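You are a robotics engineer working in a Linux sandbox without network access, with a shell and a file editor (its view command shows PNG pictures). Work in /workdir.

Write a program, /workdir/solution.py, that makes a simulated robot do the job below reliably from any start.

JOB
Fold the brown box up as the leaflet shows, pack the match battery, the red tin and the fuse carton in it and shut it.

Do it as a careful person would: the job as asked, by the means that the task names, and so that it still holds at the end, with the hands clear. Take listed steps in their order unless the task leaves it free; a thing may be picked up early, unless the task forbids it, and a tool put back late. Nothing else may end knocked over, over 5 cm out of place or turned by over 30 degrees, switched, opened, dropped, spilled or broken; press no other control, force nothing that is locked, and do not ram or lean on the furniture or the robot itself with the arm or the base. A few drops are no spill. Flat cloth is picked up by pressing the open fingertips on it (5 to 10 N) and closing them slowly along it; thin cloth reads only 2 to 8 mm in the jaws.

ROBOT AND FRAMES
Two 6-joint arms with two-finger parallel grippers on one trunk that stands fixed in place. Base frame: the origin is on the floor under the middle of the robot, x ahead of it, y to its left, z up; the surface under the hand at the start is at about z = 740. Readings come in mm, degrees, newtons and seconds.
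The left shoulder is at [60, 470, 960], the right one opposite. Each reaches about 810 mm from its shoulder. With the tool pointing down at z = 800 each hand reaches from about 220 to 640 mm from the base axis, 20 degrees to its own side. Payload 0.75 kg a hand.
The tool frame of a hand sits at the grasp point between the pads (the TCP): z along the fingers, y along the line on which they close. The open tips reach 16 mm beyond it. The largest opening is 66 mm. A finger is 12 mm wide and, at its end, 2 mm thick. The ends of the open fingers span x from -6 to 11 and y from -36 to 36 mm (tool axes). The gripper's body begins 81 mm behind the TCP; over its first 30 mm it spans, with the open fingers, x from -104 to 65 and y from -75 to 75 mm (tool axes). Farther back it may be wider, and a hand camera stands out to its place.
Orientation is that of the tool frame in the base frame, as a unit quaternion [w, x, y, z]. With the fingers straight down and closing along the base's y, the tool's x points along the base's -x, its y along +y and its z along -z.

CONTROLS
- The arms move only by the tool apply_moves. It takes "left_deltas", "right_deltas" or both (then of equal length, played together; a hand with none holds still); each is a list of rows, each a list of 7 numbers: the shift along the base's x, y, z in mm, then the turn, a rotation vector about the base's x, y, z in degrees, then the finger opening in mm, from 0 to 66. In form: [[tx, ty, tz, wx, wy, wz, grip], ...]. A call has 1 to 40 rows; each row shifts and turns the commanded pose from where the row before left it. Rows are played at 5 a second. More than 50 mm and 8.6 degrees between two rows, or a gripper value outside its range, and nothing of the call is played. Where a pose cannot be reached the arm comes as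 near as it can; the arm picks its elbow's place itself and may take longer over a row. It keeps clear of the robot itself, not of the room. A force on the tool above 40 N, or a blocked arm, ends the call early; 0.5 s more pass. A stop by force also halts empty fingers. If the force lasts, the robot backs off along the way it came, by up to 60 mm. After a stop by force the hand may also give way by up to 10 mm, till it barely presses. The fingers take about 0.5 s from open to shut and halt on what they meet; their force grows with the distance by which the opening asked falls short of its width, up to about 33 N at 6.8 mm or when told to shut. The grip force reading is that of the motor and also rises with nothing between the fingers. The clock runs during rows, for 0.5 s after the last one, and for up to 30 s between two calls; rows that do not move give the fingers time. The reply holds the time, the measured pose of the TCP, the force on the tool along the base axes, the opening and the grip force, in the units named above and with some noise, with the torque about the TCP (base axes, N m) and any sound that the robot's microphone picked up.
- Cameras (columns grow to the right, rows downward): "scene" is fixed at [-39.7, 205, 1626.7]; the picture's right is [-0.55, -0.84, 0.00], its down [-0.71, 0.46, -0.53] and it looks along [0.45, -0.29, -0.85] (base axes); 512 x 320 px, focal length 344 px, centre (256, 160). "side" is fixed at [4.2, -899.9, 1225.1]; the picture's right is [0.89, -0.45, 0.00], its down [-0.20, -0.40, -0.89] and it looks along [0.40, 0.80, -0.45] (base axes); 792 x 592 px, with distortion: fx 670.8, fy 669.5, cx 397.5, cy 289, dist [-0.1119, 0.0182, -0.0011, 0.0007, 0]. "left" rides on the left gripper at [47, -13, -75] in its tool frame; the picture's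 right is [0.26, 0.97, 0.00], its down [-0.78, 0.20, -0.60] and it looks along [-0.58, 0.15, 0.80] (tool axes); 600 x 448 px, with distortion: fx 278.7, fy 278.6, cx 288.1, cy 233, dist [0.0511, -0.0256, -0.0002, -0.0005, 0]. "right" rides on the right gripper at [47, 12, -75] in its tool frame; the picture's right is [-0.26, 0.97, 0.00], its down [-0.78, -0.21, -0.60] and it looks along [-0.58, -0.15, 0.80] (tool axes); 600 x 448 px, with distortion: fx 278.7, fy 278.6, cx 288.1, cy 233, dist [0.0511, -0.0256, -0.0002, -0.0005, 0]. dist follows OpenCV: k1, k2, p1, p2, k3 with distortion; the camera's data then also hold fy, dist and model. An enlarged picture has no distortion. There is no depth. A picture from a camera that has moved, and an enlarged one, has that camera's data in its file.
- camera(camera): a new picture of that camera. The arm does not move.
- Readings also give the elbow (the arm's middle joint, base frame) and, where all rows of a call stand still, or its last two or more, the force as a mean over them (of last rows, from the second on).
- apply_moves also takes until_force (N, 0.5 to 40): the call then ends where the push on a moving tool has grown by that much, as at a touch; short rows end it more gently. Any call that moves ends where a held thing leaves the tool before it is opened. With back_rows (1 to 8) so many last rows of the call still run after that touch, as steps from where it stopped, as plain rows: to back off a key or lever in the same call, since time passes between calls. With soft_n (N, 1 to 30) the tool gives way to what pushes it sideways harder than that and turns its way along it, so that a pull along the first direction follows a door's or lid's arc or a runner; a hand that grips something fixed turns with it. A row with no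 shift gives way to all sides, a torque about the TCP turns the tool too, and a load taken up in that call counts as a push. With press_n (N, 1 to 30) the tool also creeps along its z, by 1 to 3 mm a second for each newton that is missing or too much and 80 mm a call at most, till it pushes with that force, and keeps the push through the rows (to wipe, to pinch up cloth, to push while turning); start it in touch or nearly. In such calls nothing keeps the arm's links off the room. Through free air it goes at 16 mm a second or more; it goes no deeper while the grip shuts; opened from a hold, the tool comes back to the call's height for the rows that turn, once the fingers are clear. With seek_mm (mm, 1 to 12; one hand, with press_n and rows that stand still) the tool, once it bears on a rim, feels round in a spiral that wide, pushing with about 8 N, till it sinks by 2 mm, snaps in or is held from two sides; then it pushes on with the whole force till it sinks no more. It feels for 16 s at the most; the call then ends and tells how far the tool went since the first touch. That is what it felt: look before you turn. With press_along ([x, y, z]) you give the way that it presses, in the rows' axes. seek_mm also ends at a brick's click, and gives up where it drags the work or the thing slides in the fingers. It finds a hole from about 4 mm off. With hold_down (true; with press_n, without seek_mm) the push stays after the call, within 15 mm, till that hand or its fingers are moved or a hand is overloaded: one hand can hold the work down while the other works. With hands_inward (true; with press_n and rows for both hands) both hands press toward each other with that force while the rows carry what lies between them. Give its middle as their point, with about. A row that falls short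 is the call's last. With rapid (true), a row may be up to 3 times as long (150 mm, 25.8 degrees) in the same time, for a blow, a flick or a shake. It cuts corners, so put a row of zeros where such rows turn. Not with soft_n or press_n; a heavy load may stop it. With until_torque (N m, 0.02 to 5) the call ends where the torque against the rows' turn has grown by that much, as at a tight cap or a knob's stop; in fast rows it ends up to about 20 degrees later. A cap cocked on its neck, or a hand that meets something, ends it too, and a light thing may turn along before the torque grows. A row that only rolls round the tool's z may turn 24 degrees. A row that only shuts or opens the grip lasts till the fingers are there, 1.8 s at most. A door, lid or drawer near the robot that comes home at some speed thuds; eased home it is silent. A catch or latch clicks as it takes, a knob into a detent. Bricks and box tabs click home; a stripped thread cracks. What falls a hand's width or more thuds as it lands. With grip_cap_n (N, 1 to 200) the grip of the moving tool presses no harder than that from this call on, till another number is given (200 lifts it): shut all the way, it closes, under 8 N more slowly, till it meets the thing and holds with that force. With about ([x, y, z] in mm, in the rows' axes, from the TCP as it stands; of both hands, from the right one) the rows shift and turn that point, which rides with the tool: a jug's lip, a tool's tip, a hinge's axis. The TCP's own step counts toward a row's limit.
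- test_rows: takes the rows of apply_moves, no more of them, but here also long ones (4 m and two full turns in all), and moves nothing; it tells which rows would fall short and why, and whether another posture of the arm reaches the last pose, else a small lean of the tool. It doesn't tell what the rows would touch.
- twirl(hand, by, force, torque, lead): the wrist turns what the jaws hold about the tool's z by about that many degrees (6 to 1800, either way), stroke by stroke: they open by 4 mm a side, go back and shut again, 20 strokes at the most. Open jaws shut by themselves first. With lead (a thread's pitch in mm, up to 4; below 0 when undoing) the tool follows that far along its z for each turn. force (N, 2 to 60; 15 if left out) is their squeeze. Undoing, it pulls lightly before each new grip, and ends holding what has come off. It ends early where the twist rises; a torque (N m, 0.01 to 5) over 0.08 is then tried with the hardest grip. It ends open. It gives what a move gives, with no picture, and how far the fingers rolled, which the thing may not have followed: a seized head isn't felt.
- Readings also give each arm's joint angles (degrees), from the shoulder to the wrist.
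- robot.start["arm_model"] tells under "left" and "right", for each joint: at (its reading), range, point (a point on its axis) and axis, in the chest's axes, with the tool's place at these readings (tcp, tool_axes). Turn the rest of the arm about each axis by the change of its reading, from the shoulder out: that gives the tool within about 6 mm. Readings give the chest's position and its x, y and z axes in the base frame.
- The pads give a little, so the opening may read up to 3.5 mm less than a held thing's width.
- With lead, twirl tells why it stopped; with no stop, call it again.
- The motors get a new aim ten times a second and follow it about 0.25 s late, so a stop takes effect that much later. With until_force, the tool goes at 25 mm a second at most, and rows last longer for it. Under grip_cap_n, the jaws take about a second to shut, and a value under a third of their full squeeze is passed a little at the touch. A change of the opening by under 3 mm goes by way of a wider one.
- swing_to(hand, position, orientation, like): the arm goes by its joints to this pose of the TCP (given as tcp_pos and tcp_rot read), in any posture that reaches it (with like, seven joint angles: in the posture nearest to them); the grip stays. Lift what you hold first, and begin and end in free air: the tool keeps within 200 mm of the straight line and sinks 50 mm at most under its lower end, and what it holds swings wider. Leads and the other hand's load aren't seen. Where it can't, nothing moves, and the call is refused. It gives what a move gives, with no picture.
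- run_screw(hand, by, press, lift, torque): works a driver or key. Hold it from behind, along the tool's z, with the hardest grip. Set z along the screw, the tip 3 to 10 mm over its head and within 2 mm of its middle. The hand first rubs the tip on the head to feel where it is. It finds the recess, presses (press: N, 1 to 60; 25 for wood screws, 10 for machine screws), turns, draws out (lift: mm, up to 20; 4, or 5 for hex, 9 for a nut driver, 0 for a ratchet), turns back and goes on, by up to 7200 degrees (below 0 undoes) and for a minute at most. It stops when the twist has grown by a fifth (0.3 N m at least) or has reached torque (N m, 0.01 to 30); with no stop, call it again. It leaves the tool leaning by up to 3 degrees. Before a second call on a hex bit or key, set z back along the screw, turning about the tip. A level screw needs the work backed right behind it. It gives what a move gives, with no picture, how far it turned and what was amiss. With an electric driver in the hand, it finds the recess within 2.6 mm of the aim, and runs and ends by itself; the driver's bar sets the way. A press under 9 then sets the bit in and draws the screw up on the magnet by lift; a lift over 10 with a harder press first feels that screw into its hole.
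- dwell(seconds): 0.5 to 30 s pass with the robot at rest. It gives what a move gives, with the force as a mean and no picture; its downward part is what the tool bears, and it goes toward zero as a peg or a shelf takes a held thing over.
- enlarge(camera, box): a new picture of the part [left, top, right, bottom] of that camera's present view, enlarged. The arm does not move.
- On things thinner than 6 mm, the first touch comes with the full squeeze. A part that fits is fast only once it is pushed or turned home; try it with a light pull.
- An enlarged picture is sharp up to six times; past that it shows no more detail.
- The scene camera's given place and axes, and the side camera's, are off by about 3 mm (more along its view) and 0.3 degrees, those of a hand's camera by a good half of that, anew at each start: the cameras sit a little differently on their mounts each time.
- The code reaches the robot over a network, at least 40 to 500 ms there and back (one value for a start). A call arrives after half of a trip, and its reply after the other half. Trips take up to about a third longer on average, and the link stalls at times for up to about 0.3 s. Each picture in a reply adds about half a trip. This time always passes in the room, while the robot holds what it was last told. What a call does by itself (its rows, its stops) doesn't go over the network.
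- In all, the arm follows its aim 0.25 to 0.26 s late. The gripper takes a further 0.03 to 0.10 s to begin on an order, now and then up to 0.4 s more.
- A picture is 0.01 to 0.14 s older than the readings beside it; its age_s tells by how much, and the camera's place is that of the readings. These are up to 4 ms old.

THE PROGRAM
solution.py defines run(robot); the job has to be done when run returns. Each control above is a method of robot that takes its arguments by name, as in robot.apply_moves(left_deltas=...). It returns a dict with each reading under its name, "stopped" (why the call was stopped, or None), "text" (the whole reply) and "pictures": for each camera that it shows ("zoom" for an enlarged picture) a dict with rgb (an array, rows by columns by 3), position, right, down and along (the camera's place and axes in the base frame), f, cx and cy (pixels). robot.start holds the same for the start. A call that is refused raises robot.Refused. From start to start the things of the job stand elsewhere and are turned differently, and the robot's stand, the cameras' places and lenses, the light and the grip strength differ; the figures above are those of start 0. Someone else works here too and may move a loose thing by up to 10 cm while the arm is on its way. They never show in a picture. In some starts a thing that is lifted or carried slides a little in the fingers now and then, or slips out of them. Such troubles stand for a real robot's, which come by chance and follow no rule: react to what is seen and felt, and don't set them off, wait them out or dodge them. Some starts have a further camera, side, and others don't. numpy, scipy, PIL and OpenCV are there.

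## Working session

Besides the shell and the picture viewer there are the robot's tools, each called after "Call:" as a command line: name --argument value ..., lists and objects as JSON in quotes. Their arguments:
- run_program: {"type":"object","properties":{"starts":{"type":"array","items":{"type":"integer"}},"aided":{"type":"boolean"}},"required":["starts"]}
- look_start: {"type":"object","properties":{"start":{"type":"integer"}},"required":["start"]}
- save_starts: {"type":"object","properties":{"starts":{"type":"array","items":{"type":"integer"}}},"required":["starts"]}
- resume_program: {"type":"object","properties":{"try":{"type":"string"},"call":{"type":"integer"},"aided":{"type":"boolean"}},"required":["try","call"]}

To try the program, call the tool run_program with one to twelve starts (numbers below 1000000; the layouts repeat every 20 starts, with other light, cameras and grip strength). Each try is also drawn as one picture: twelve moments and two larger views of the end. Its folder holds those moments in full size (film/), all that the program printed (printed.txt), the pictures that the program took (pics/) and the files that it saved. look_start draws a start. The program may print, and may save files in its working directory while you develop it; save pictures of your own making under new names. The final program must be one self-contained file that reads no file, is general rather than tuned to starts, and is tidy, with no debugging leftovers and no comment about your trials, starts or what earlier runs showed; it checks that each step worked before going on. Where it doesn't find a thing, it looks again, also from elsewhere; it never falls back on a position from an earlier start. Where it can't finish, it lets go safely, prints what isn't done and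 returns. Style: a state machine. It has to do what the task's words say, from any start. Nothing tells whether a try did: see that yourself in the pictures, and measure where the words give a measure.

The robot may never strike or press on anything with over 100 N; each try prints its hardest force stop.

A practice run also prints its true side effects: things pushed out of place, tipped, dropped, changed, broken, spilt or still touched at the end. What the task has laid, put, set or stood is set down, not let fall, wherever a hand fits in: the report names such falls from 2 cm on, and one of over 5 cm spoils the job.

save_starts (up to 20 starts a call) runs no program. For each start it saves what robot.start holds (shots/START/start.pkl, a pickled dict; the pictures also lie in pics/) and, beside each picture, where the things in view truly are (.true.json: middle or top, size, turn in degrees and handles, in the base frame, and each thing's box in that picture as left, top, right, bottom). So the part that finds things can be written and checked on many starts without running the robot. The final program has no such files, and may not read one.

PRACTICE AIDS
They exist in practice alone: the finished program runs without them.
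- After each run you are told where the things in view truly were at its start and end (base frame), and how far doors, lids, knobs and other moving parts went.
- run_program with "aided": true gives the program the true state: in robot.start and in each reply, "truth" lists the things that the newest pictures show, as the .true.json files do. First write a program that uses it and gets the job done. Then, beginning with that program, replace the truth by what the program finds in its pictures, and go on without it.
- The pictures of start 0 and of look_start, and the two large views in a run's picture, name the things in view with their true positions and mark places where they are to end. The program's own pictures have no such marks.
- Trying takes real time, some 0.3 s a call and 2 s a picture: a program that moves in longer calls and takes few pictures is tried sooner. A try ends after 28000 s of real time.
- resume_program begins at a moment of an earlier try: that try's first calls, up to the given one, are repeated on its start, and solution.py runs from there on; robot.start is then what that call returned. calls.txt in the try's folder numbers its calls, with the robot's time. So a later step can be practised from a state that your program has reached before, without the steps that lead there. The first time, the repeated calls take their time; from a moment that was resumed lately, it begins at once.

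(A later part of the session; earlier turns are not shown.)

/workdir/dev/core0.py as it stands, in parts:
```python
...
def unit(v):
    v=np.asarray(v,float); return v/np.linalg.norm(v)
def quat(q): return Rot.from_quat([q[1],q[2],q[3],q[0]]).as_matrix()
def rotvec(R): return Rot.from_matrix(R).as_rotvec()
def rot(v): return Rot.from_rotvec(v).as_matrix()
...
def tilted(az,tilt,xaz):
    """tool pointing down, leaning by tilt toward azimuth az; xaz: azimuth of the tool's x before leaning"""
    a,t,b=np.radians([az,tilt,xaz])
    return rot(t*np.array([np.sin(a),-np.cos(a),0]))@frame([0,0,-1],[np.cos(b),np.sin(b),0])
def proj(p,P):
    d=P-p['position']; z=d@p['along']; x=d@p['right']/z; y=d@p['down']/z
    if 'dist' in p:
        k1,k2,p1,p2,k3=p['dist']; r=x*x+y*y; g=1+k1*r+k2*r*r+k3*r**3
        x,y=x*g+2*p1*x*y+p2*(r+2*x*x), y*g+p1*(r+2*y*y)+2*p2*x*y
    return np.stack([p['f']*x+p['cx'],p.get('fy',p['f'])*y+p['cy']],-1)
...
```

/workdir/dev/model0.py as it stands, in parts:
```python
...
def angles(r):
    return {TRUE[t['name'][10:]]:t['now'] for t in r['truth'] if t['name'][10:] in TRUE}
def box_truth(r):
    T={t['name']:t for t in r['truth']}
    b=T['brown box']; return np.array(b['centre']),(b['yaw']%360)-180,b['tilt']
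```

```bash
cd /workdir; cat > my/cal2.py <<'EOF'
import sys
exec(open('dev/core0.py').read());exec(open('dev/model0.py').read())
from scipy.optimize import least_squares
J=[0,1,3,4,5,6]
def fk(m,q):
    R=np.eye(3);t=np.zeros(3);ax=[];pt=[]
    for j,a in zip(J,q):
        A=unit(m['axis'][j]);P=np.array(m['point'][j])+[0,0,960]
        ax.append(R@A);pt.append(R@P+t)
        r=rot(A*np.radians(a-m['at'][j])); t=t+R@(P-r@P); R=R@r
    return R@(np.array(m['tcp'])+[0,0,960])+t,R@np.array(m['tool_axes']).T,np.array(ax),np.array(pt)
for run in ('004_start18','004_start15'):
  M,D=pickle.load(open(f'my/cal_{run}.pkl','rb'))
  for h in('right','left'):
    d=[x for x in D if x['h']==h and x['sd'][:3].max()<5.5 and x['e']<.2]
    rows=[];ys=[];ws=[]
    for x in d:
        q=np.array(x['reading'][h+'_joint angles'])[J]; p,R,ax,pt=fk(M[h],q)
        x['fk']=np.r_[p-x['reading'][h+'_tcp_pos'],np.degrees(rotvec(R@quat(x['reading'][h+'_tcp_rot']).T))]
        Jm=np.vstack([np.cross(ax,p-pt).T*np.pi/180,ax.T])
        masses=[(.8,(pt[1]+pt[2])/2,1),(.75,(pt[2]+pt[4])/2,2),(.9,p-R[:,2]*125-R[:,0]*10,5)]
        tau=np.array([sum(m*9.81*np.dot(np.cross((c-pt[j])/1000,[0,0,-1]),ax[j]) for m,c,k in masses if j<=k) for j in range(6)])
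        x['J']=Jm;x['tau']=tau
        x['y']=np.r_[x['dt'],np.degrees(x['x'][3:])]
    print(run,h,len(d),'fk err',np.abs([x['fk'] for x in d]).max(0))
    for name,f in(('off',lambda x:x['J']),('off+grav',lambda x:np.hstack([x['J'],x['J']*x['tau']])[:,[0,1,2,3,4,5,7,8,9,10]]),('off+grav+base',lambda x:np.hstack([x['J'],(x['J']*x['tau'])[:,1:5],np.eye(6)[:,:3]]))):
        w=np.array([1,1,1,3,3,3.])
        A=np.vstack([f(x)*w[:,None] for x in d]);y=np.concatenate([x['y']*w for x in d])
        s=np.linalg.lstsq(np.vstack([A,.3*np.eye(A.shape[1])]),np.r_[y,np.zeros(A.shape[1])],rcond=None)[0]
        r=((y-A@s).reshape(-1,6)/w)
        with np.printoptions(precision=2): print('  ',name,s,'rms',r.std(0))
    print('   cmd-meas',np.mean([x['cmd'][0]-x['reading'][h+'_tcp_pos'] for x in d],0),np.std([x['cmd'][0]-x['reading'][h+'_tcp_pos'] for x in d],0))
EOF
python3 my/cal2.py
```

```text
004_start18 right 20 fk err [0.5 0.6 0.6 0.1 0.1 0.1]
   off [ 2.33 -0.4   1.36 -3.08 -4.39  1.56] rms [3.17 2.53 1.6  0.33 0.61 0.34]
   off+grav [ 2.34 -0.65 -0.32 -3.09 -4.36  1.6   0.03  0.52  0.41 -2.18] rms [3.11 2.4  1.28 0.31 0.66 0.32]
   off+grav+base [  0.78  -0.73  -1.01  -3.09  -3.64   0.22   0.03   0.55   0.92  -0.61 -10.9    7.3   -3.4 ] rms [2.13 1.35 1.32 0.29 0.54 0.24]
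   cmd-meas [ 0.2  1.4 -1.3] [2.6 2.8 2.5]
004_start18 left 20 fk err [0.6 0.6 0.7 0.2 0.1 0.1]
   off [ 0.64  0.54 -0.61 -2.61  0.58 -1.19] rms [1.52 1.84 1.73 0.29 0.4  0.21]
   off+grav [ 0.63  0.98 -1.48 -2.6   0.55 -1.21 -0.06  0.26 -0.83 -0.37] rms [1.53 1.76 1.61 0.3  0.42 0.21]
   off+grav+base [ 0.69  0.25 -0.73 -2.59  0.07 -1.17 -0.03  0.36 -0.27 -0.75  2.48 -2.75  1.21] rms [1.43 1.61 1.56 0.3  0.4  0.25]
   cmd-meas [ 1.6 -1.3 -1.9] [1.2 2.7 6.8]
004_start15 right 11 fk err [0.4 0.5 0.4 0.1 0.1 0.1]
   off [-0.1   0.26  0.07  0.8  -0.28 -4.22] rms [1.44 2.47 1.68 0.3  0.31 0.24]
   off+grav [-0.11  0.47 -1.91  0.81 -0.39 -4.24 -0.04  0.63 -0.19  0.29] rms [1.64 2.18 1.2  0.35 0.35 0.26]
   off+grav+base [-0.16 -0.75 -1.38  0.83 -0.08 -4.24  0.03  0.58  0.36  0.75  1.28  2.01 -3.65] rms [1.59 2.04 1.16 0.35 0.38 0.22]
   cmd-meas [ 0.8  0.7 -0.9] [3.1 2.7 3.7]
004_start15 left 16 fk err [0.5 0.4 0.6 0.1 0.1 0.1]
   off [-0.98 -0.03 -0.54  1.35  2.42  2.3 ] rms [2.17 1.43 1.21 0.6  0.45 0.33]
   off+grav [-0.99 -0.68 -0.5   1.36  2.37  2.29  0.09 -0.02 -0.22  0.59] rms [2.09 1.43 1.22 0.62 0.44 0.33]
   off+grav+base [ 0.59 -0.75  0.82  1.32  1.9   3.72  0.07 -0.16  0.19  0.11 13.4   5.76  2.14] rms [1.41 0.95 1.15 0.42 0.43 0.28]
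   cmd-meas [0.7 0.1 1.3] [20.6 10.4  4.1]
```

```bash
cd /workdir; cat > dev/arm0.py <<'EOF'
JOINTS=[0,1,3,4,5,6]
def turn(axis,a):
    x,y,z=axis; K=np.array([[0,-z,y],[z,0,-x],[-y,x,0]]); return np.eye(3)+np.sin(a)*K+(1-np.cos(a))*K@K
class Arm:
    def __init__(s,name,start):
        m=start['arm_model'][name]; s.name=name; C=np.array([0,0,960.])
        s.axes=np.array([unit(m['axis'][j]) for j in JOINTS]); s.points=np.array([m['point'][j] for j in JOINTS])+C
        s.tcp=np.array(m['tcp'])+C; s.R0=Rot.from_matrix(np.array(m['tool_axes']).T).as_matrix()
        s.range=np.array([m['range'][j] for j in JOINTS])
        s.tcp,s.R0,s.axes,s.points=s.fk(-np.array([m['at'][j] for j in JOINTS]))
        s.axes=np.round(s.axes); s.R0=np.round(s.R0); s.points[:,1]=s.tcp[1]=s.points[0,1]; s.points[3:,2]=s.tcp[2]=s.points[2,2]
        s.off=np.zeros(6)
    def fk(s,q):
        R=np.eye(3);t=np.zeros(3);ax=[];pt=[]
        for A,P,a in zip(s.axes,s.points,np.radians(q)):
            ax.append(R@A);pt.append(R@P+t); r=turn(A,a); t=t+R@(P-r@P); R=R@r
        return R@s.tcp+t,R@s.R0,np.array(ax),np.array(pt)
if __name__=='__main__':
    a=Arm('right',pickle.load(open('shots/0/start.pkl','rb')));print(a.tcp,a.R0,a.axes,a.points)
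    a=Arm('left',pickle.load(open('shots/0/start.pkl','rb')));print(a.tcp,a.R0,a.axes,a.points)
    for s in range(1,20,4):
        a=Arm('left',pickle.load(open(f'shots/{s}/start.pkl','rb')));print(a.tcp,a.points[[1,2,4]].ravel())
EOF
cat dev/core0.py dev/arm0.py > my/t.py; python3 my/t.py
```

```text
[ 119.4 -470.  1260. ] [[ 1. -0. -0.]
 [ 0.  1. -0.]
 [ 0.  0.  1.]] [[ 0.  0.  1.]
 [-0.  1.  0.]
 [-0.  1. -0.]
 [-0. -0.  1.]
 [-0.  1.  0.]
 [-0. -0.  1.]] [[  60.  -470.   911.9]
 [  60.  -470.   960. ]
 [ 119.5 -470.  1260. ]
 [ 119.6 -470.  1260. ]
 [ 119.5 -470.  1260. ]
 [ 119.5 -470.  1260. ]]
[ 119.4  470.  1260. ] [[ 1.  0. -0.]
 [-0.  1. -0.]
 [ 0.  0.  1.]] [[ 0.  0. -1.]
 [ 0.  1.  0.]
 [ 0.  1.  0.]
 [-0.  0. -1.]
 [ 0.  1.  0.]
 [ 0.  0. -1.]] [[  60.   470.   912. ]
 [  60.   470.   960. ]
 [ 119.5  470.  1260. ]
 [ 119.6  470.  1260. ]
 [ 119.5  470.  1260. ]
 [ 119.5  470.  1260. ]]
[ 119.6  470.  1260. ] [  60.   470.   960.   119.6  470.  1260.   119.6  470.  1260. ]
[ 119.4  470.  1260. ] [  60.   470.   960.   119.5  470.  1260.   119.5  470.  1260. ]
[ 119.5  470.  1260. ] [  60.   470.   960.   119.5  470.  1260.   119.5  470.  1260. ]
[ 119.3  470.  1259.9] [  60.   470.   960.   119.5  470.  1259.9  119.4  470.  1259.9]
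[ 119.5  470.  1260. ] [  60.   470.   960.   119.5  470.  1260.   119.6  470.  1260. ]
```

```bash
cd /workdir; cat > dev/arm0.py <<'EOF'
JOINTS=[0,1,3,4,5,6]
def Rz(a): c,s=np.cos(a),np.sin(a); return np.array([[c,-s,0],[s,c,0],[0,0,1]])
def Ry(a): c,s=np.cos(a),np.sin(a); return np.array([[c,0,s],[0,1,0],[-s,0,c]])
RANGE=np.array([[-175,175],[-104,70],[2,178],[-175,175],[-105,126],[-175,175.]])
class Arm:
    def __init__(s,name):
        s.name=name; s.sg=1 if name=='right' else -1; s.sh=np.array([60,-470.*s.sg,960]); s.off=np.zeros(6)
    def chain(s,q):
        a=np.radians(q); R1=Rz(s.sg*a[0]); e=s.sh+R1@Ry(a[1])@[59.55,0,300]; R3=R1@Ry(a[1]+a[2]); w=e+R3[:,2]*300
        R=R3@Rz(s.sg*a[3])@Ry(a[4])@Rz(s.sg*a[5]); return w+200*R[:,2],R,e,w
    def fk(s,q): return s.chain(q)[:2]
    def ik(s,p,R,near=None):
        d=p-200*R[:,2]-s.sh; a1=np.arctan2(d[1],d[0]); r=np.hypot(d[0],d[1]); D=np.linalg.norm(d); U=np.hypot(59.55,300); k=np.arctan2(59.55,300)
        c=(D*D-U*U-300**2)/(2*U*300)
        if c>1: return None
        b=np.arccos(max(c,-1)); a2=np.arctan2(r,d[2])-np.arctan2(300*np.sin(b),U+300*np.cos(b))-k; a3=b+k
        M=(Rz(a1)@Ry(a2+a3)).T@R
        a5=np.arccos(np.clip(M[2,2],-1,1)); a4=np.arctan2(M[1,2],M[0,2]); a6=np.arctan2(M[2,1],-M[2,0])
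        q=np.degrees([s.sg*a1,a2,a3,s.sg*a4,a5,s.sg*a6])
        if near is not None:
            q2=q*[1,1,1,1,-1,1]+[0,0,0,180,0,180]
            for x in(q,q2): x[[3,5]]=near[[3,5]]+(x[[3,5]]-near[[3,5]]+180)%360-180
            if abs(q2-near).sum()<abs(q-near).sum(): q=q2
        return q
TIP=np.array([2.5,0,16.])
class Bot:
    def __init__(s,robot,offs=None):
        s.robot=robot; s.r=robot.start; s.log=[]; s.arm={h:Arm(h) for h in('left','right')}; s.out=open('dbg.txt','w')
        for h in offs or {}: s.arm[h].off=np.array(offs[h])
        s.cmd={h:s.read(h) for h in s.arm}; s.grip={h:min(66,s.r[h+'_finger_gap']) for h in s.arm}
        s.aim={h:s.pose(h) for h in s.arm}; s.n=0
    def say(s,*a): print(*a,file=s.out,flush=True)
    def read(s,h): return np.array(s.r[h+'_tcp_pos']),quat(s.r[h+'_tcp_rot'])
    def q(s,h): return s.arm[h].ik(*s.read(h),near=np.array(s.r[h+'_joint angles'])[JOINTS])
    def pose(s,h): return s.arm[h].fk(s.q(h)+s.arm[h].off)
    def at(s,h,pt): p,R=s.pose(h); return p+R@pt
    def force(s,h): return np.array(s.r[h+'_force'])
    def rows(s,h,way,pt,step,dstep):
        A=s.arm[h]; p0,R0=s.aim[h]; p0=p0+R0@pt; cp,cR=s.cmd[h]; q=s.q(h)+A.off; rows=[]
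        for w in way:
            p,R=np.asarray(w[0],float),(R0 if w[1] is None else w[1])
            if len(w)>2 and w[2] is not None: s.grip[h]=w[2]
            v=rotvec(R@R0.T); n=int(max(1,np.ceil(np.linalg.norm(p-p0)/step),np.ceil(np.degrees(np.linalg.norm(v))/dstep)))
            for i in range(1,n+1):
                Ri=rot(v*i/n)@R0; pi=p0+(p-p0)*i/n-Ri@pt; q=A.ik(pi,Ri,q)
                assert q is not None,('reach',h,pi)
                if np.any(q-A.off<RANGE[:,0]) or np.any(q-A.off>RANGE[:,1]): s.say('RANGE',h,q)
                np_,nR=A.fk(q-A.off); rows.append([*map(float,np_-cp),*map(float,np.degrees(rotvec(nR@cR.T))),float(s.grip[h])]); cp,cR=np_,nR
            p0,R0=p,R
        s.aim[h]=(p0-R0@pt,R0); s.cmd[h]=(cp,cR); return rows
    def path(s,h,way,pt=TIP,step=30,dstep=7,**kw):
        rows=s.rows(h,way,np.asarray(pt,float),step,dstep)
        for i in range(0,len(rows),40):
            s.call(**{h+'_deltas':rows[i:i+40]},**kw)
            if s.r['stopped']: break
        if s.r['stopped'] or 'press_n' in kw: s.cmd[h]=s.read(h); s.aim[h]=s.pose(h)
        return s.r
    def call(s,**kw):
        s.r=s.robot.apply_moves(**kw); s.n+=1
        extra=[l for l in s.r['text'].split('\n') if not l.startswith(('left_','right_','chest','clock','left joints','right joints'))]
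        if extra: s.say('   >>',' | '.join(extra))
    def go(s,h,p,R=None,grip=None,**kw): return s.path(h,[(p,R,grip)],**kw)
    def by(s,h,d,grip=None,**kw): return s.go(h,s.aim[h][0]+d,None,grip,pt=np.zeros(3),**kw)
    def shot(s,cam):
        r=s.robot.camera(camera=cam); s.n+=1; s.log.append(dict(cam=cam,reading={k:v for k,v in s.r.items() if k not in('pictures','text')},reply=r)); return r
    def zoom(s,P,cam='side',w=110):
        x,y=proj(PICS[cam],np.asarray(P,float)); s.n+=1
        return s.robot.enlarge(camera=cam,box=[int(x-w),int(y-w*.75),int(x+w),int(y+w*.75)])
    def save(s): pickle.dump(dict(start=s.robot.start,log=s.log),open('log.pkl','wb'))
EOF
cat > dev/e2.py <<'EOF'
PICS=pickle.load(open('/workdir/shots/15/start.pkl','rb'))['pictures']
OFFS=dict(right=[-0.1,0.26,0.07,0.8,-0.28,-4.22],left=[-0.98,-0.03,-0.54,1.35,2.42,2.3])
def run(robot):
    b=Bot(robot,OFFS); c,yaw,_=box_truth(robot.start); c[2]=740; Rb=Rz(np.radians(yaw))
    W=lambda u,v,w:c+Rb@[u,v,w]; B=lambda P:Rb.T@(P-c)
    def rep(tag,h='right',pt=TIP):
        a=angles(b.r); b.say(b.n,tag,'tip',B(b.at(h,pt)),'aim',B(b.aim[h][0]+b.aim[h][1]@pt),'F',Rb.T@b.force(h),{k:v for k,v in a.items() if abs(v)>.5},box_truth(b.r))
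    R=Rb@tilted(180,10,90); F=np.array([2.5,33*np.sign(R[:,1]@Rb[:,0]),16])
    b.go('right',W(160,-55,120),R,66,pt=F)
    b.go('left',W(-40,55,100),tilted(-60,25,120),0); b.go('left',W(-40,55,15)); rep('L above','left')
    b.shot('left');b.shot('side');b.shot('right')
    b.go('left',W(-40,55,-10),until_force=6); rep('L touch','left')
    b.by('left',[0,0,0],press_n=12,press_along=[0,0,-1],hold_down=True); rep('L hold','left')
    b.go('right',W(163,-55,15),pt=F); rep('R above',pt=F)
    b.go('right',W(163,-55,-10),pt=F,until_force=4); rep('R touch',pt=F)
    b.zoom(W(130,-55,20)); z0=B(b.at('right',F))[2]
    for u in(158,154,151,148,145):
        b.go('right',W(u,-55,z0+.5),pt=F); rep('push',pt=F)
    b.zoom(W(130,-55,20))
    for a in(5,10,15,20,30,45,60,75,90,100,110,120,130):
        r=44 if a<50 else 40; t=np.radians(a)
        b.go('right',W(101.5+r*np.cos(t),-55,z0+r*np.sin(t)),pt=F); rep(f'arc{a}',pt=F)
        if a in(20,60,130): b.zoom(W(130,-55,20))
    b.go('right',W(170,-55,50),pt=F); rep('back',pt=F)
    for i in range(3): b.r=robot.dwell(seconds=5); rep('dwell',pt=F)
    b.zoom(W(130,-55,20)); b.save()
EOF
cat > mk.sh <<'EOF'
cat dev/core0.py dev/model0.py dev/arm0.py dev/$1.py > solution.py
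EOF
cat > sheet.py <<'EOF'
import sys,glob,cv2,numpy as np,os
run=sorted(glob.glob('runs/*'),key=os.path.getmtime)[-1] if sys.argv[1]=='last' else 'runs/'+sys.argv[1]
pats=sys.argv[2].split(','); cols=int(sys.argv[3]) if len(sys.argv)>3 else 3; w=int(sys.argv[4]) if len(sys.argv)>4 else 500
f=sorted(set(x for p in pats for x in glob.glob(f'{run}/pics/*{p}*.png')))
if len(sys.argv)>5: f=eval('f['+sys.argv[5]+']')
ims=[]
for x in f:
    i=cv2.resize(cv2.imread(x),(w,int(w*.745)),interpolation=cv2.INTER_AREA); cv2.putText(i,os.path.basename(x)[:-4],(4,14),0,.5,(255,0,0),1); ims.append(i)
while len(ims)%cols: ims.append(0*ims[0])
cv2.imwrite('my/a.png',np.vstack([np.hstack(ims[i:i+cols]) for i in range(0,len(ims),cols)]))
EOF
sh mk.sh e2; python3 - <<'EOF'
exec(open('solution.py').read())
s=pickle.load(open('shots/3/start.pkl','rb'))
for h in('left','right'):
    A=Arm(h);q=np.array(s['arm_model'][h]['at'])[JOINTS];print(A.fk(q)[0],s[h+'_tcp_pos'],A.ik(*A.fk(q)),q,np.degrees(rotvec(A.fk(q)[1]@quat(s[h+'_tcp_rot']).T)))
EOF
```

```text
[402.9 362.4 987.1] [403.2, 362.4, 987.6] [ 17.4   2.1 101.5  -0.   77.1  17.2] [ 17.4   2.1 101.5  -0.   77.1  17.2] [-0.   0.1  0. ]
[350.6 -34.9 966.4] [350.6, -34.8, 966.6] [56.3 36.6 53.2 -0.  91.2 56. ] [56.3 36.6 53.2 -0.  91.2 56. ] [-0.   0.1  0. ]
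```

Call:
run_program --starts '[15]' --aided true

```text
start 15: the program ran to its end; ended at 48 s after 38 calls; force stops 0; side effects: spares box is still touched; picture: runs/005_start15/film.png
truly, at the start (base frame, mm): brown box middle [316.0, -6.0, 741.0], turned 174.0 degrees; match battery middle [346.0, 224.0, 749.0], turned -81.0 degrees; brown box inside top [316.0, -8.0, 743.0], turned 174.0 degrees; red tin middle [516.0, 372.0, 751.0], turned 127.0 degrees; fuse carton middle [517.0, 255.0, 750.0], turned 170.0 degrees; brown box right side middle [189.0, 7.0, 741.0], turned to 0.0 degrees (shut 90.0, open 0.0); brown box front wall middle [327.0, 106.0, 741.0], turned to -0.0 degrees (shut 90.0, open 0.0); brown box back wall middle [304.0, -118.0, 741.0], turned to -0.0 degrees (shut 90.0, open 0.0); brown box wall top middle [330.0, 134.0, 741.0], turned to -0.0 degrees (shut 90.0, open 0.0); brown box right front ear middle [201.0, 119.0, 741.0], turned to -0.0 degrees (shut 90.0, open 0.0); brown box right back ear middle [178.0, -104.0, 741.0], turned to 0.0 degrees (shut 90.0, open 0.0); brown box left side middle [442.0, -19.0, 741.0], turned to 0.0 degrees (shut 90.0, open 0.0); brown box inner wall middle [333.0, 163.0, 741.0], turned to -0.0 degrees (shut 90.0, open 0.0); brown box left front ear middle [453.0, 93.0, 741.0], turned to -0.0 degrees (shut 90.0, open 0.0); brown box left back ear middle [431.0, -130.0, 741.0], turned to 0.0 degrees (shut 90.0, open 0.0); brown box lid middle [294.0, -224.0, 741.0], turned to 0.0 degrees (shut 90.0, open 0.0)
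truly, at the end (base frame, mm): brown box middle [316.0, -12.0, 741.0], turned 173.0 degrees; match battery middle [346.0, 224.0, 749.0], turned -81.0 degrees; brown box inside top [316.0, -14.0, 743.0], turned 173.0 degrees; red tin middle [516.0, 372.0, 751.0], turned 127.0 degrees; fuse carton middle [517.0, 255.0, 750.0], turned 170.0 degrees; brown box front wall middle [330.0, 100.0, 741.0], turned to 0.0 degrees (shut 90.0, open 0.0); brown box wall top middle [333.0, 128.0, 742.0], turned to -0.0 degrees (shut 90.0, open 0.0); brown box left side middle [443.0, -27.0, 742.0], turned to 1.3 degrees (shut 90.0, open 0.0); brown box left back ear middle [429.0, -138.0, 742.0], turned to 0.0 degrees (shut 90.0, open 0.0); brown box right front ear middle [203.0, 115.0, 742.0], turned to 0.0 degrees (shut 90.0, open 0.0); brown box right side middle [190.0, 3.0, 741.0], turned to 0.0 degrees (shut 90.0, open 0.0); brown box inner wall middle [336.0, 157.0, 742.0], turned to -0.0 degrees (shut 90.0, open 0.0); brown box back wall middle [303.0, -123.0, 741.0], turned to 0.0 degrees (shut 90.0, open 0.0); brown box left front ear middle [456.0, 85.0, 742.0], turned to 0.0 degrees (shut 90.0, open 0.0); brown box left lid wing middle [406.0, -247.0, 742.0], turned to 0.0 degrees (shut 90.0, open 0.0); brown box right back ear middle [177.0, -108.0, 742.0], turned to 0.0 degrees (shut 90.0, open 0.0)
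truly, parts that move: brown box right side turns from 90 (shut) to 0 (open) degrees: 0 at the start, 0 to 0 on the way, 0 at the end; brown box front wall turns from 90 (shut) to 0 (open) degrees: -0 at the start, -0 to -0 on the way, 0 at the end; brown box back wall turns from 90 (shut) to 0 (open) degrees: -0 at the start, -0 to -0 on the way, 0 at the end; brown box wall top turns from 90 (shut) to 0 (open) degrees: -0 at the start, -0 to -0 on the way, -0 at the end; brown box right front ear turns from 90 (shut) to 0 (open) degrees: -0 at the start, -0 to -0 on the way, 0 at the end; brown box right back ear turns from 90 (shut) to 0 (open) degrees: 0 at the start, 0 to 0 on the way, 0 at the end; brown box left side turns from 90 (shut) to 0 (open) degrees: 0 at the start, 0 to 1.3 on the way, 1.3 at the end; brown box inner wall turns from 90 (shut) to 0 (open) degrees: -0 at the start, -0 to -0 on the way, -0 at the end
```

```bash
cd /workdir; cat $(ls -dt runs/*|head -1)/dbg.txt; python3 sheet.py last zoom
```

```text
3 L above tip [-40.3  56.4  18.1] aim [-40.  55.  15.] F [ 0.9 -1.3  3. ] {} (array([316.,  -6., 741.]), -6.0, 0)
   >> stopped in row 1 (left hand): the force on the tool changed by as much as was asked; the commanded pose now lies on the row's line, as far along as the tool got
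7 L touch tip [-39.7  55.8   6.1] aim [-39.7  55.8   6.1] F [ 1.1 -1.8  0.5] {} (array([317.,  -8., 741.]), -6.0, 0)
8 L hold tip [-39.2  55.9   6.2] aim [-39.2  55.9   6.2] F [ 0.7 -0.5  3.2] {} (array([317.,  -8., 741.]), -6.0, 0)
9 R above tip [163.4 -54.   26.9] aim [163. -55.  15.] F [0.1 1.3 2.9] {} (array([318., -10., 741.]), -6.0, 0)
10 R touch tip [162.7 -55.1   0.1] aim [163. -55. -10.] F [-1.5 -2.1  2.8] {} (array([318., -10., 741.]), -6.0, 0)
12 push tip [159.6 -58.2  -1.7] aim [158.  -55.    0.6] F [11.2 11.7 -1.5] {} (array([318., -10., 741.]), -6.0, 0)
13 push tip [156.2 -60.9  -1.7] aim [154.  -55.    0.6] F [10.5 12.  -2.3] {} (array([318., -10., 741.]), -6.0, 0)
14 push tip [155.3 -61.6  -1.8] aim [151.  -55.    0.6] F [10.8 10.7 -0.7] {} (array([318., -10., 741.]), -6.0, 0)
15 push tip [152.8 -62.9  -1.5] aim [148.  -55.    0.6] F [ 9.9  9.5 -1.9] {} (array([318., -10., 741.]), -6.0, 0)
16 push tip [152.4 -64.2  -1.7] aim [145.  -55.    0.6] F [11.2  9.9 -1.9] {} (array([317., -10., 741.]), -6.0, 0)
18 arc5 tip [151.8 -65.   -1.6] aim [145.3 -55.    3.9] F [11.5 10.1 -4. ] {} (array([317., -11., 741.]), -6.0, 0)
19 arc10 tip [151.  -66.6  -1. ] aim [144.8 -55.    7.7] F [ 9.   6.4 -5.2] {} (array([316., -11., 741.]), -7.0, 0)
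20 arc15 tip [143.4 -60.1   3.5] aim [144.  -55.   11.4] F [ 8.5 10.3 -3.7] {'side+': 1.3} (array([316., -11., 741.]), -7.0, 0)
21 arc20 tip [140.4 -59.3   7.6] aim [142.8 -55.   15.1] F [ 8.4  9.5 -4.9] {'side+': 1.3} (array([316., -11., 741.]), -7.0, 0)
23 arc30 tip [138.6 -60.8  14.8] aim [139.6 -55.   22.1] F [ 7.2 10.8 -4. ] {'side+': 1.3} (array([316., -11., 741.]), -7.0, 0)
24 arc45 tip [131.2 -60.3  23.5] aim [132.6 -55.   31.2] F [ 7.2 10.1 -3.3] {'side+': 1.3} (array([316., -11., 741.]), -7.0, 0)
25 arc60 tip [119.5 -60.9  27.7] aim [121.5 -55.   34.7] F [ 8.3 10.9 -3.8] {'side+': 1.3} (array([316., -11., 741.]), -7.0, 0)
27 arc75 tip [109.5 -60.7  31.4] aim [111.9 -55.   38.7] F [ 7.7 10.1 -2.6] {'side+': 1.3} (array([316., -11., 741.]), -7.0, 0)
28 arc90 tip [ 99.1 -59.8  34.3] aim [101.5 -55.   40.1] F [ 7.6  9.9 -2.3] {'side+': 1.3} (array([316., -11., 741.]), -7.0, 0)
29 arc100 tip [ 92.1 -60.6  34.3] aim [ 94.6 -55.   39.4] F [ 6.2 10.5 -2.7] {'side+': 1.3} (array([316., -11., 741.]), -7.0, 0)
30 arc110 tip [ 85.3 -59.8  33.8] aim [ 87.8 -55.   37.6] F [ 7.  10.1 -2.8] {'side+': 1.3} (array([316., -11., 741.]), -7.0, 0)
31 arc120 tip [ 79.2 -60.2  30.4] aim [ 81.5 -55.   34.7] F [ 6.6  9.2 -3. ] {'side+': 1.3} (array([316., -11., 741.]), -7.0, 0)
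32 arc130 tip [ 73.2 -60.3  26.6] aim [ 75.8 -55.   30.7] F [ 6.3  8.9 -3.1] {'side+': 1.3} (array([316., -11., 741.]), -7.0, 0)
34 back tip [168.4 -55.8  56.7] aim [170. -55.  50.] F [ -7.7 -10.1   1.2] {'side+': 1.3} (array([316., -11., 741.]), -7.0, 0)
34 dwell tip [169.1 -54.9  56.6] aim [170. -55.  50.] F [-6.5 -7.2  0.4] {'side+': 1.3} (array([316., -12., 741.]), -7.0, 0)
34 dwell tip [169.2 -54.8  56.4] aim [170. -55.  50.] F [-4.2 -5.8  1. ] {'side+': 1.3} (array([316., -12., 741.]), -7.0, 0)
34 dwell tip [169.3 -54.7  55.8] aim [170. -55.  50.] F [-2.9 -3.4 -0.4] {'side+': 1.3} (array([316., -12., 741.]), -7.0, 0)
```

View /workdir/my/a.png

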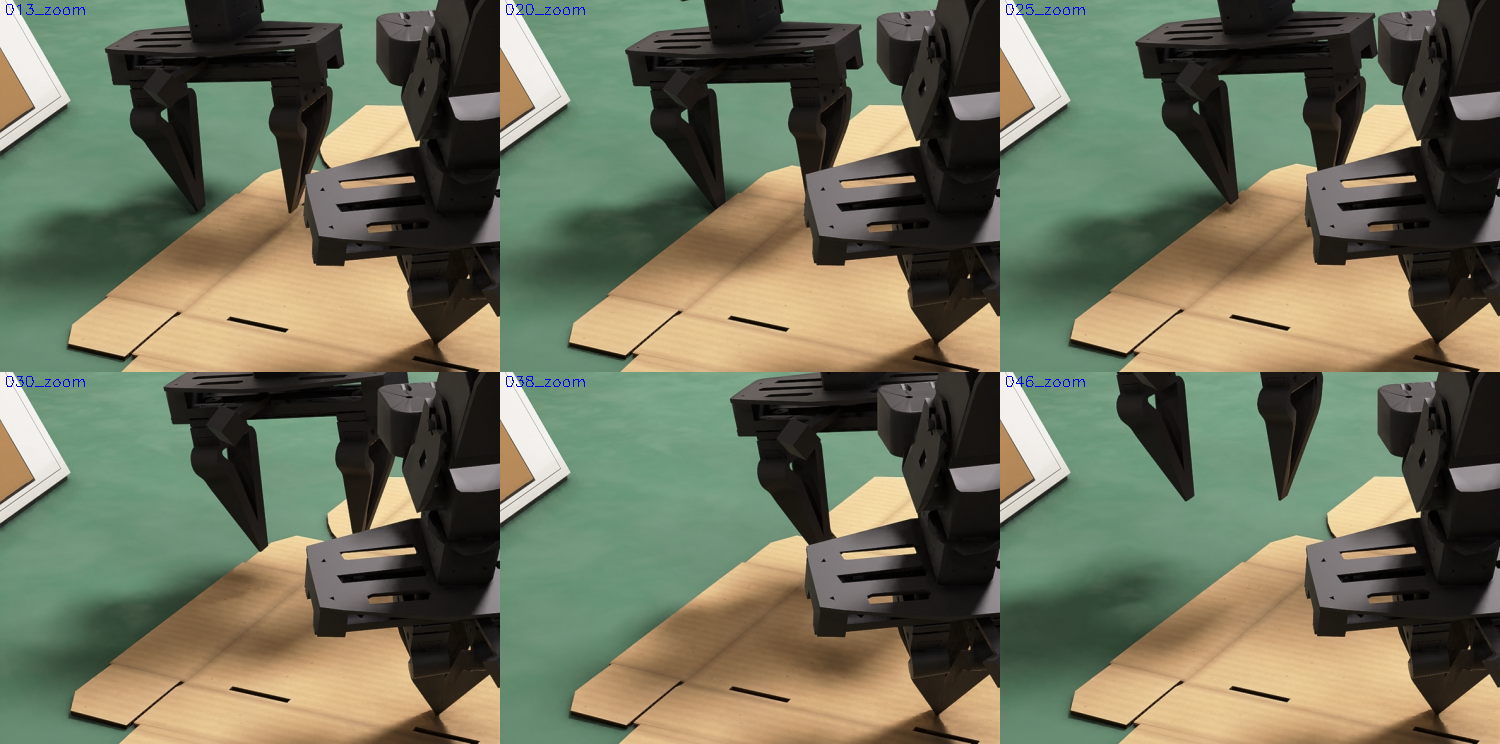

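```bash
cd /workdir; cat > my/stiff.py <<'EOF'
exec(open('dev/core0.py').read());exec(open('dev/model0.py').read());exec(open('dev/arm0.py').read())
np.set_printoptions(precision=2)
def jac(A,q):
    p,R=A.fk(q); J=np.zeros((6,6))
    for j in range(6):
        d=q.copy();d[j]+=.01;p2,R2=A.fk(d);J[:,j]=np.r_[(p2-p)/1000,rotvec(R2@R.T)]/np.radians(.01)
    return J
for run in('004_start18','004_start15'):
  L=pickle.load(open(f'runs/{run}/log.pkl','rb'))
  for h in('right','left'):
    A=Arm(h);E=[];T=[];D=[];prev=None
    for l in L['log']:
        if l['cam']!=h: continue
        r=l['reading'];qr=np.array(r[h+'_joint angles'])[JOINTS]
        q=A.ik(np.array(r[h+'_tcp_pos']),quat(r[h+'_tcp_rot']),qr);qc=A.ik(*l['cmd'],qr)
        if r['stopped'] or 'short' in str(r.keys()) or qc is None or abs(qc-q).max()>3: prev=q;continue
        tau=jac(A,q).T@np.r_[r[h+'_force'],r[h+'_torque']]
        if prev is not None: E.append(qc-q);T.append(tau);D.append(q-prev)
        prev=q
    E,T,D=map(np.array,(E,T,D))
    print(run,h,len(E))
    for j in range(6):
        k=np.polyfit(E[:,j],T[:,j],1); m=abs(D[:,j])>3
        print('  j',j+1,'K Nm/deg %.2f off %.2f'%tuple(k),'rms %.2f'%np.std(T[:,j]-np.polyval(k,E[:,j])),' lag+ ',E[m&(D[:,j]>0),j].mean().round(2),E[m&(D[:,j]>0),j].std().round(2),' lag-',E[m&(D[:,j]<0),j].mean().round(2),E[m&(D[:,j]<0),j].std().round(2),' tau+-',T[m&(D[:,j]>0),j].mean().round(2),T[m&(D[:,j]<0),j].mean().round(2))
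EOF
python3 my/stiff.py
```

```text
004_start18 right 13
  j 1 K Nm/deg 0.05 off -0.06 rms 0.36  lag+  0.44 0.39  lag- 0.06 0.48  tau+- -0.01 -0.11
  j 2 K Nm/deg 0.29 off 0.54 rms 0.48  lag+  0.35 0.5  lag- -0.43 0.8  tau+- 0.68 0.56
  j 3 K Nm/deg -0.56 off 1.23 rms 1.77  lag+  0.92 1.06  lag- 0.16 0.63  tau+- -0.88 2.34
  j 4 K Nm/deg -0.03 off -0.01 rms 0.24  lag+  0.38 1.27  lag- -1.03 1.03  tau+- -0.01 0.09
  j 5 K Nm/deg 0.12 off 0.68 rms 1.13  lag+  -1.08 0.76  lag- -0.21 0.99  tau+- 0.98 0.05
  j 6 K Nm/deg 0.03 off -0.01 rms 0.03  lag+  0.94 0.88  lag- -0.81 1.23  tau+- 0.02 -0.03
004_start18 left 13
  j 1 K Nm/deg 0.67 off -0.03 rms 0.47  lag+  0.17 0.11  lag- 0.22 0.59  tau+- -0.27 0.78
  j 2 K Nm/deg -0.07 off 0.19 rms 0.68  lag+  -0.03 0.44  lag- -0.54 0.58  tau+- 0.36 0.42
  j 3 K Nm/deg -0.84 off 0.28 rms 1.92  lag+  0.15 0.44  lag- -0.48 0.8  tau+- -1.13 2.21
  j 4 K Nm/deg -0.01 off -0.09 rms 0.13  lag+  0.27 0.7  lag- -1.0 0.69  tau+- -0.17 -0.04
  j 5 K Nm/deg -0.35 off 0.10 rms 1.29  lag+  -0.33 0.84  lag- -0.65 1.12  tau+- 1.44 -0.29
  j 6 K Nm/deg 0.03 off -0.02 rms 0.03  lag+  0.29 0.58  lag- 0.29 0.85  tau+- -0.01 -0.0
004_start15 right 16
  j 1 K Nm/deg 0.09 off -0.15 rms 0.23  lag+  0.12 0.46  lag- -0.11 0.31  tau+- -0.06 -0.33
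  j 2 K Nm/deg -0.07 off 0.54 rms 0.49  lag+  -0.03 1.01  lag- -0.21 0.58  tau+- 0.65 0.5
  j 3 K Nm/deg 0.16 off 0.50 rms 2.01  lag+  0.99 1.08  lag- 0.93 1.21  tau+- -1.26 2.47
  j 4 K Nm/deg -0.04 off 0.05 rms 0.17  lag+  0.67 0.97  lag- -0.65 1.07  tau+- 0.12 0.07
  j 5 K Nm/deg -0.46 off -0.18 rms 1.27  lag+  -1.65 0.98  lag- -0.72 1.06  tau+- 1.18 -0.43
  j 6 K Nm/deg 0.01 off 0.02 rms 0.04  lag+  0.67 1.03  lag- -0.63 1.02  tau+- 0.01 0.01
004_start15 left 13
  j 1 K Nm/deg -0.70 off -1.63 rms 1.84  lag+  -0.69 1.0  lag- 0.02 0.29  tau+- -1.48 -0.5
  j 2 K Nm/deg 0.06 off 0.37 rms 2.90  lag+  0.08 0.08  lag- -0.59 0.86  tau+- -2.31 0.6
  j 3 K Nm/deg -1.06 off 0.23 rms 1.20  lag+  0.61 0.72  lag- -0.0 0.0  tau+- -1.07 1.98
  j 4 K Nm/deg 0.04 off -0.26 rms 0.26  lag+  -0.24 0.33  lag- 0.28 0.84  tau+- -0.16 -0.22
  j 5 K Nm/deg 1.26 off 0.20 rms 1.10  lag+  nan nan  lag- -0.23 0.56  tau+- nan -0.28
  j 6 K Nm/deg -0.03 off -0.04 rms 0.09  lag+  -0.33 0.92  lag- -0.32 0.23  tau+- -0.03 0.02/workdir/my/stiff.py:24: RuntimeWarning: Mean of empty slice.
  print('  j',j+1,'K Nm/deg %.2f off %.2f'%tuple(k),'rms %.2f'%np.std(T[:,j]-np.polyval(k,E[:,j])),' lag+ ',E[m&(D[:,j]>0),j].mean().round(2),E[m&(D[:,j]>0),j].std().round(2),' lag-',E[m&(D[:,j]<0),j].mean().round(2),E[m&(D[:,j]<0),j].std().round(2),' tau+-',T[m&(D[:,j]>0),j].mean().round(2),T[m&(D[:,j]<0),j].mean().round(2))
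numpy/_core/_methods.py:144: RuntimeWarning: invalid value encountered in scalar divide
  ret = ret.dtype.type(ret / rcount)
numpy/_core/_methods.py:222: RuntimeWarning: Degrees of freedom <= 0 for slice
  ret = _var(a, axis=axis, dtype=dtype, out=out, ddof=ddof,
numpy/_core/_methods.py:180: RuntimeWarning: invalid value encountered in divide
  arrmean = um.true_divide(arrmean, div, out=arrmean,
numpy/_core/_methods.py:214: RuntimeWarning: invalid value encountered in scalar divide
  ret = ret.dtype.type(ret / rcount)
```

```bash
cd /workdir; cat > dev/e3.py <<'EOF'
def run(robot):
    b=Bot(robot); log=[]; rng=np.random.default_rng(0)
    b.go('left',[300,330,1000],tilted(0,0,180))
    for h in('right',):
      A=b.arm[h]
      def goq(q,tag,n=1):
        p,R=A.fk(q); r=b.go(h,p,R,pt=np.zeros(3))
        log.append((tag,q.copy(),b.q(h),r[h+'_force'],r[h+'_torque'],r['stopped']))
      for k,(p,R) in enumerate([([330,-250,850],tilted(0,0,180)),([450,-60,850],tilted(180,10,90)),([330,-60,850],tilted(50,35,230))]):
        q0=A.ik(np.array(p,float),R); goq(q0,'to')
        for j in range(6):
            for d in(3,2.5,2,1.5,1,0,-3,-2.5,-2,-1.5,-1,0):
                q=q0.copy();q[j]+=d; goq(q,f'{k}j{j}')
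      for i in range(50):
        p=np.array([rng.uniform(280,450),rng.uniform(-350,-80),rng.uniform(820,900)]); R=tilted(rng.uniform(-30,120),rng.uniform(0,30),rng.uniform(130,250))
        q=A.ik(p,R)
        if q is not None: goq(q,'rand')
      for x,y in((430,-420),(520,-130)):
        R=tilted(0,0,180); b.grip[h]=0
        goq(A.ik(np.array([x,y,850.]),R),'to')
        for z in[790,775,*range(770,735,-3),*range(737,790,4)]:
            goq(A.ik(np.array([x,y,float(z)]),R),'press')
            if log[-1][3][2]>28: b.say('big')
        goq(A.ik(np.array([x,y,850.]),R),'to')
    pickle.dump(log,open('id.pkl','wb'))
EOF
sh mk.sh e3
```

```text
(no output)
```

Call:
run_program --starts '[15]'

```text
start 15: the program ran to its end; ended at 362 s after 330 calls; force stops 0; side effects: none; picture: runs/006_start15/film.png
truly, at the start (base frame, mm): brown box middle [316.0, -6.0, 741.0], turned 174.0 degrees; match battery middle [346.0, 224.0, 749.0], turned -81.0 degrees; brown box inside top [316.0, -8.0, 743.0], turned 174.0 degrees; red tin middle [516.0, 372.0, 751.0], turned 127.0 degrees; fuse carton middle [517.0, 255.0, 750.0], turned 170.0 degrees; brown box right side middle [189.0, 7.0, 741.0], turned to 0.0 degrees (shut 90.0, open 0.0); brown box front wall middle [327.0, 106.0, 741.0], turned to -0.0 degrees (shut 90.0, open 0.0); brown box back wall middle [304.0, -118.0, 741.0], turned to -0.0 degrees (shut 90.0, open 0.0); brown box wall top middle [330.0, 134.0, 741.0], turned to -0.0 degrees (shut 90.0, open 0.0); brown box right front ear middle [201.0, 119.0, 741.0], turned to -0.0 degrees (shut 90.0, open 0.0); brown box right back ear middle [178.0, -104.0, 741.0], turned to 0.0 degrees (shut 90.0, open 0.0); brown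 box left side middle [442.0, -19.0, 741.0], turned to 0.0 degrees (shut 90.0, open 0.0); brown box inner wall middle [333.0, 163.0, 741.0], turned to -0.0 degrees (shut 90.0, open 0.0); brown box left front ear middle [453.0, 93.0, 741.0], turned to -0.0 degrees (shut 90.0, open 0.0); brown box left back ear middle [431.0, -130.0, 741.0], turned to 0.0 degrees (shut 90.0, open 0.0); brown box lid middle [294.0, -224.0, 741.0], turned to 0.0 degrees (shut 90.0, open 0.0)
truly, at the end (base frame, mm): brown box middle [316.0, -6.0, 741.0], turned 174.0 degrees; match battery middle [346.0, 224.0, 749.0], turned -81.0 degrees; brown box inside top [316.0, -8.0, 743.0], turned 174.0 degrees; red tin middle [516.0, 372.0, 751.0], turned 127.0 degrees; fuse carton middle [517.0, 255.0, 750.0], turned 170.0 degrees; brown box left back ear middle [431.0, -130.0, 741.0], turned to 0.0 degrees (shut 90.0, open 0.0); brown box left side middle [442.0, -19.0, 741.0], turned to 0.0 degrees (shut 90.0, open 0.0); brown box left lid wing middle [410.0, -239.0, 741.0], turned to 0.0 degrees (shut 90.0, open 0.0); brown box back wall middle [304.0, -118.0, 741.0], turned to -0.0 degrees (shut 90.0, open 0.0); leaflet middle [740.0, -21.0, 873.0], turned -90.0 degrees; brown box left front ear middle [453.0, 93.0, 741.0], turned to -0.0 degrees (shut 90.0, open 0.0); brown box lid middle [294.0, -224.0, 741.0], turned to 0.0 degrees (shut 90.0, open 0.0); brown box lid flap middle [283.0, -326.0, 741.0], turned to 0.0 degrees (shut 90.0, open 0.0); brown box front wall middle [327.0, 106.0, 741.0], turned to -0.0 degrees (shut 90.0, open 0.0); brown box inner wall middle [333.0, 163.0, 741.0], turned to -0.0 degrees (shut 90.0, open 0.0); brown box wall top middle [330.0, 134.0, 741.0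], turned to -0.0 degrees (shut 90.0, open 0.0)
truly, parts that move: brown box right side turns from 90 (shut) to 0 (open) degrees: 0 at the start, 0 to 0 on the way, 0 at the end; brown box front wall turns from 90 (shut) to 0 (open) degrees: -0 at the start, -0 to -0 on the way, -0 at the end; brown box back wall turns from 90 (shut) to 0 (open) degrees: -0 at the start, -0 to -0 on the way, -0 at the end; brown box wall top turns from 90 (shut) to 0 (open) degrees: -0 at the start, -0 to -0 on the way, -0 at the end; brown box right front ear turns from 90 (shut) to 0 (open) degrees: -0 at the start, -0 to -0 on the way, -0 at the end; brown box right back ear turns from 90 (shut) to 0 (open) degrees: 0 at the start, 0 to 0 on the way, 0 at the end; brown box left side turns from 90 (shut) to 0 (open) degrees: 0 at the start, 0 to 0 on the way, 0 at the end; brown box inner wall turns from 90 (shut) to 0 (open) degrees: -0 at the start, -0 to -0 on the way, -0 at the end
```

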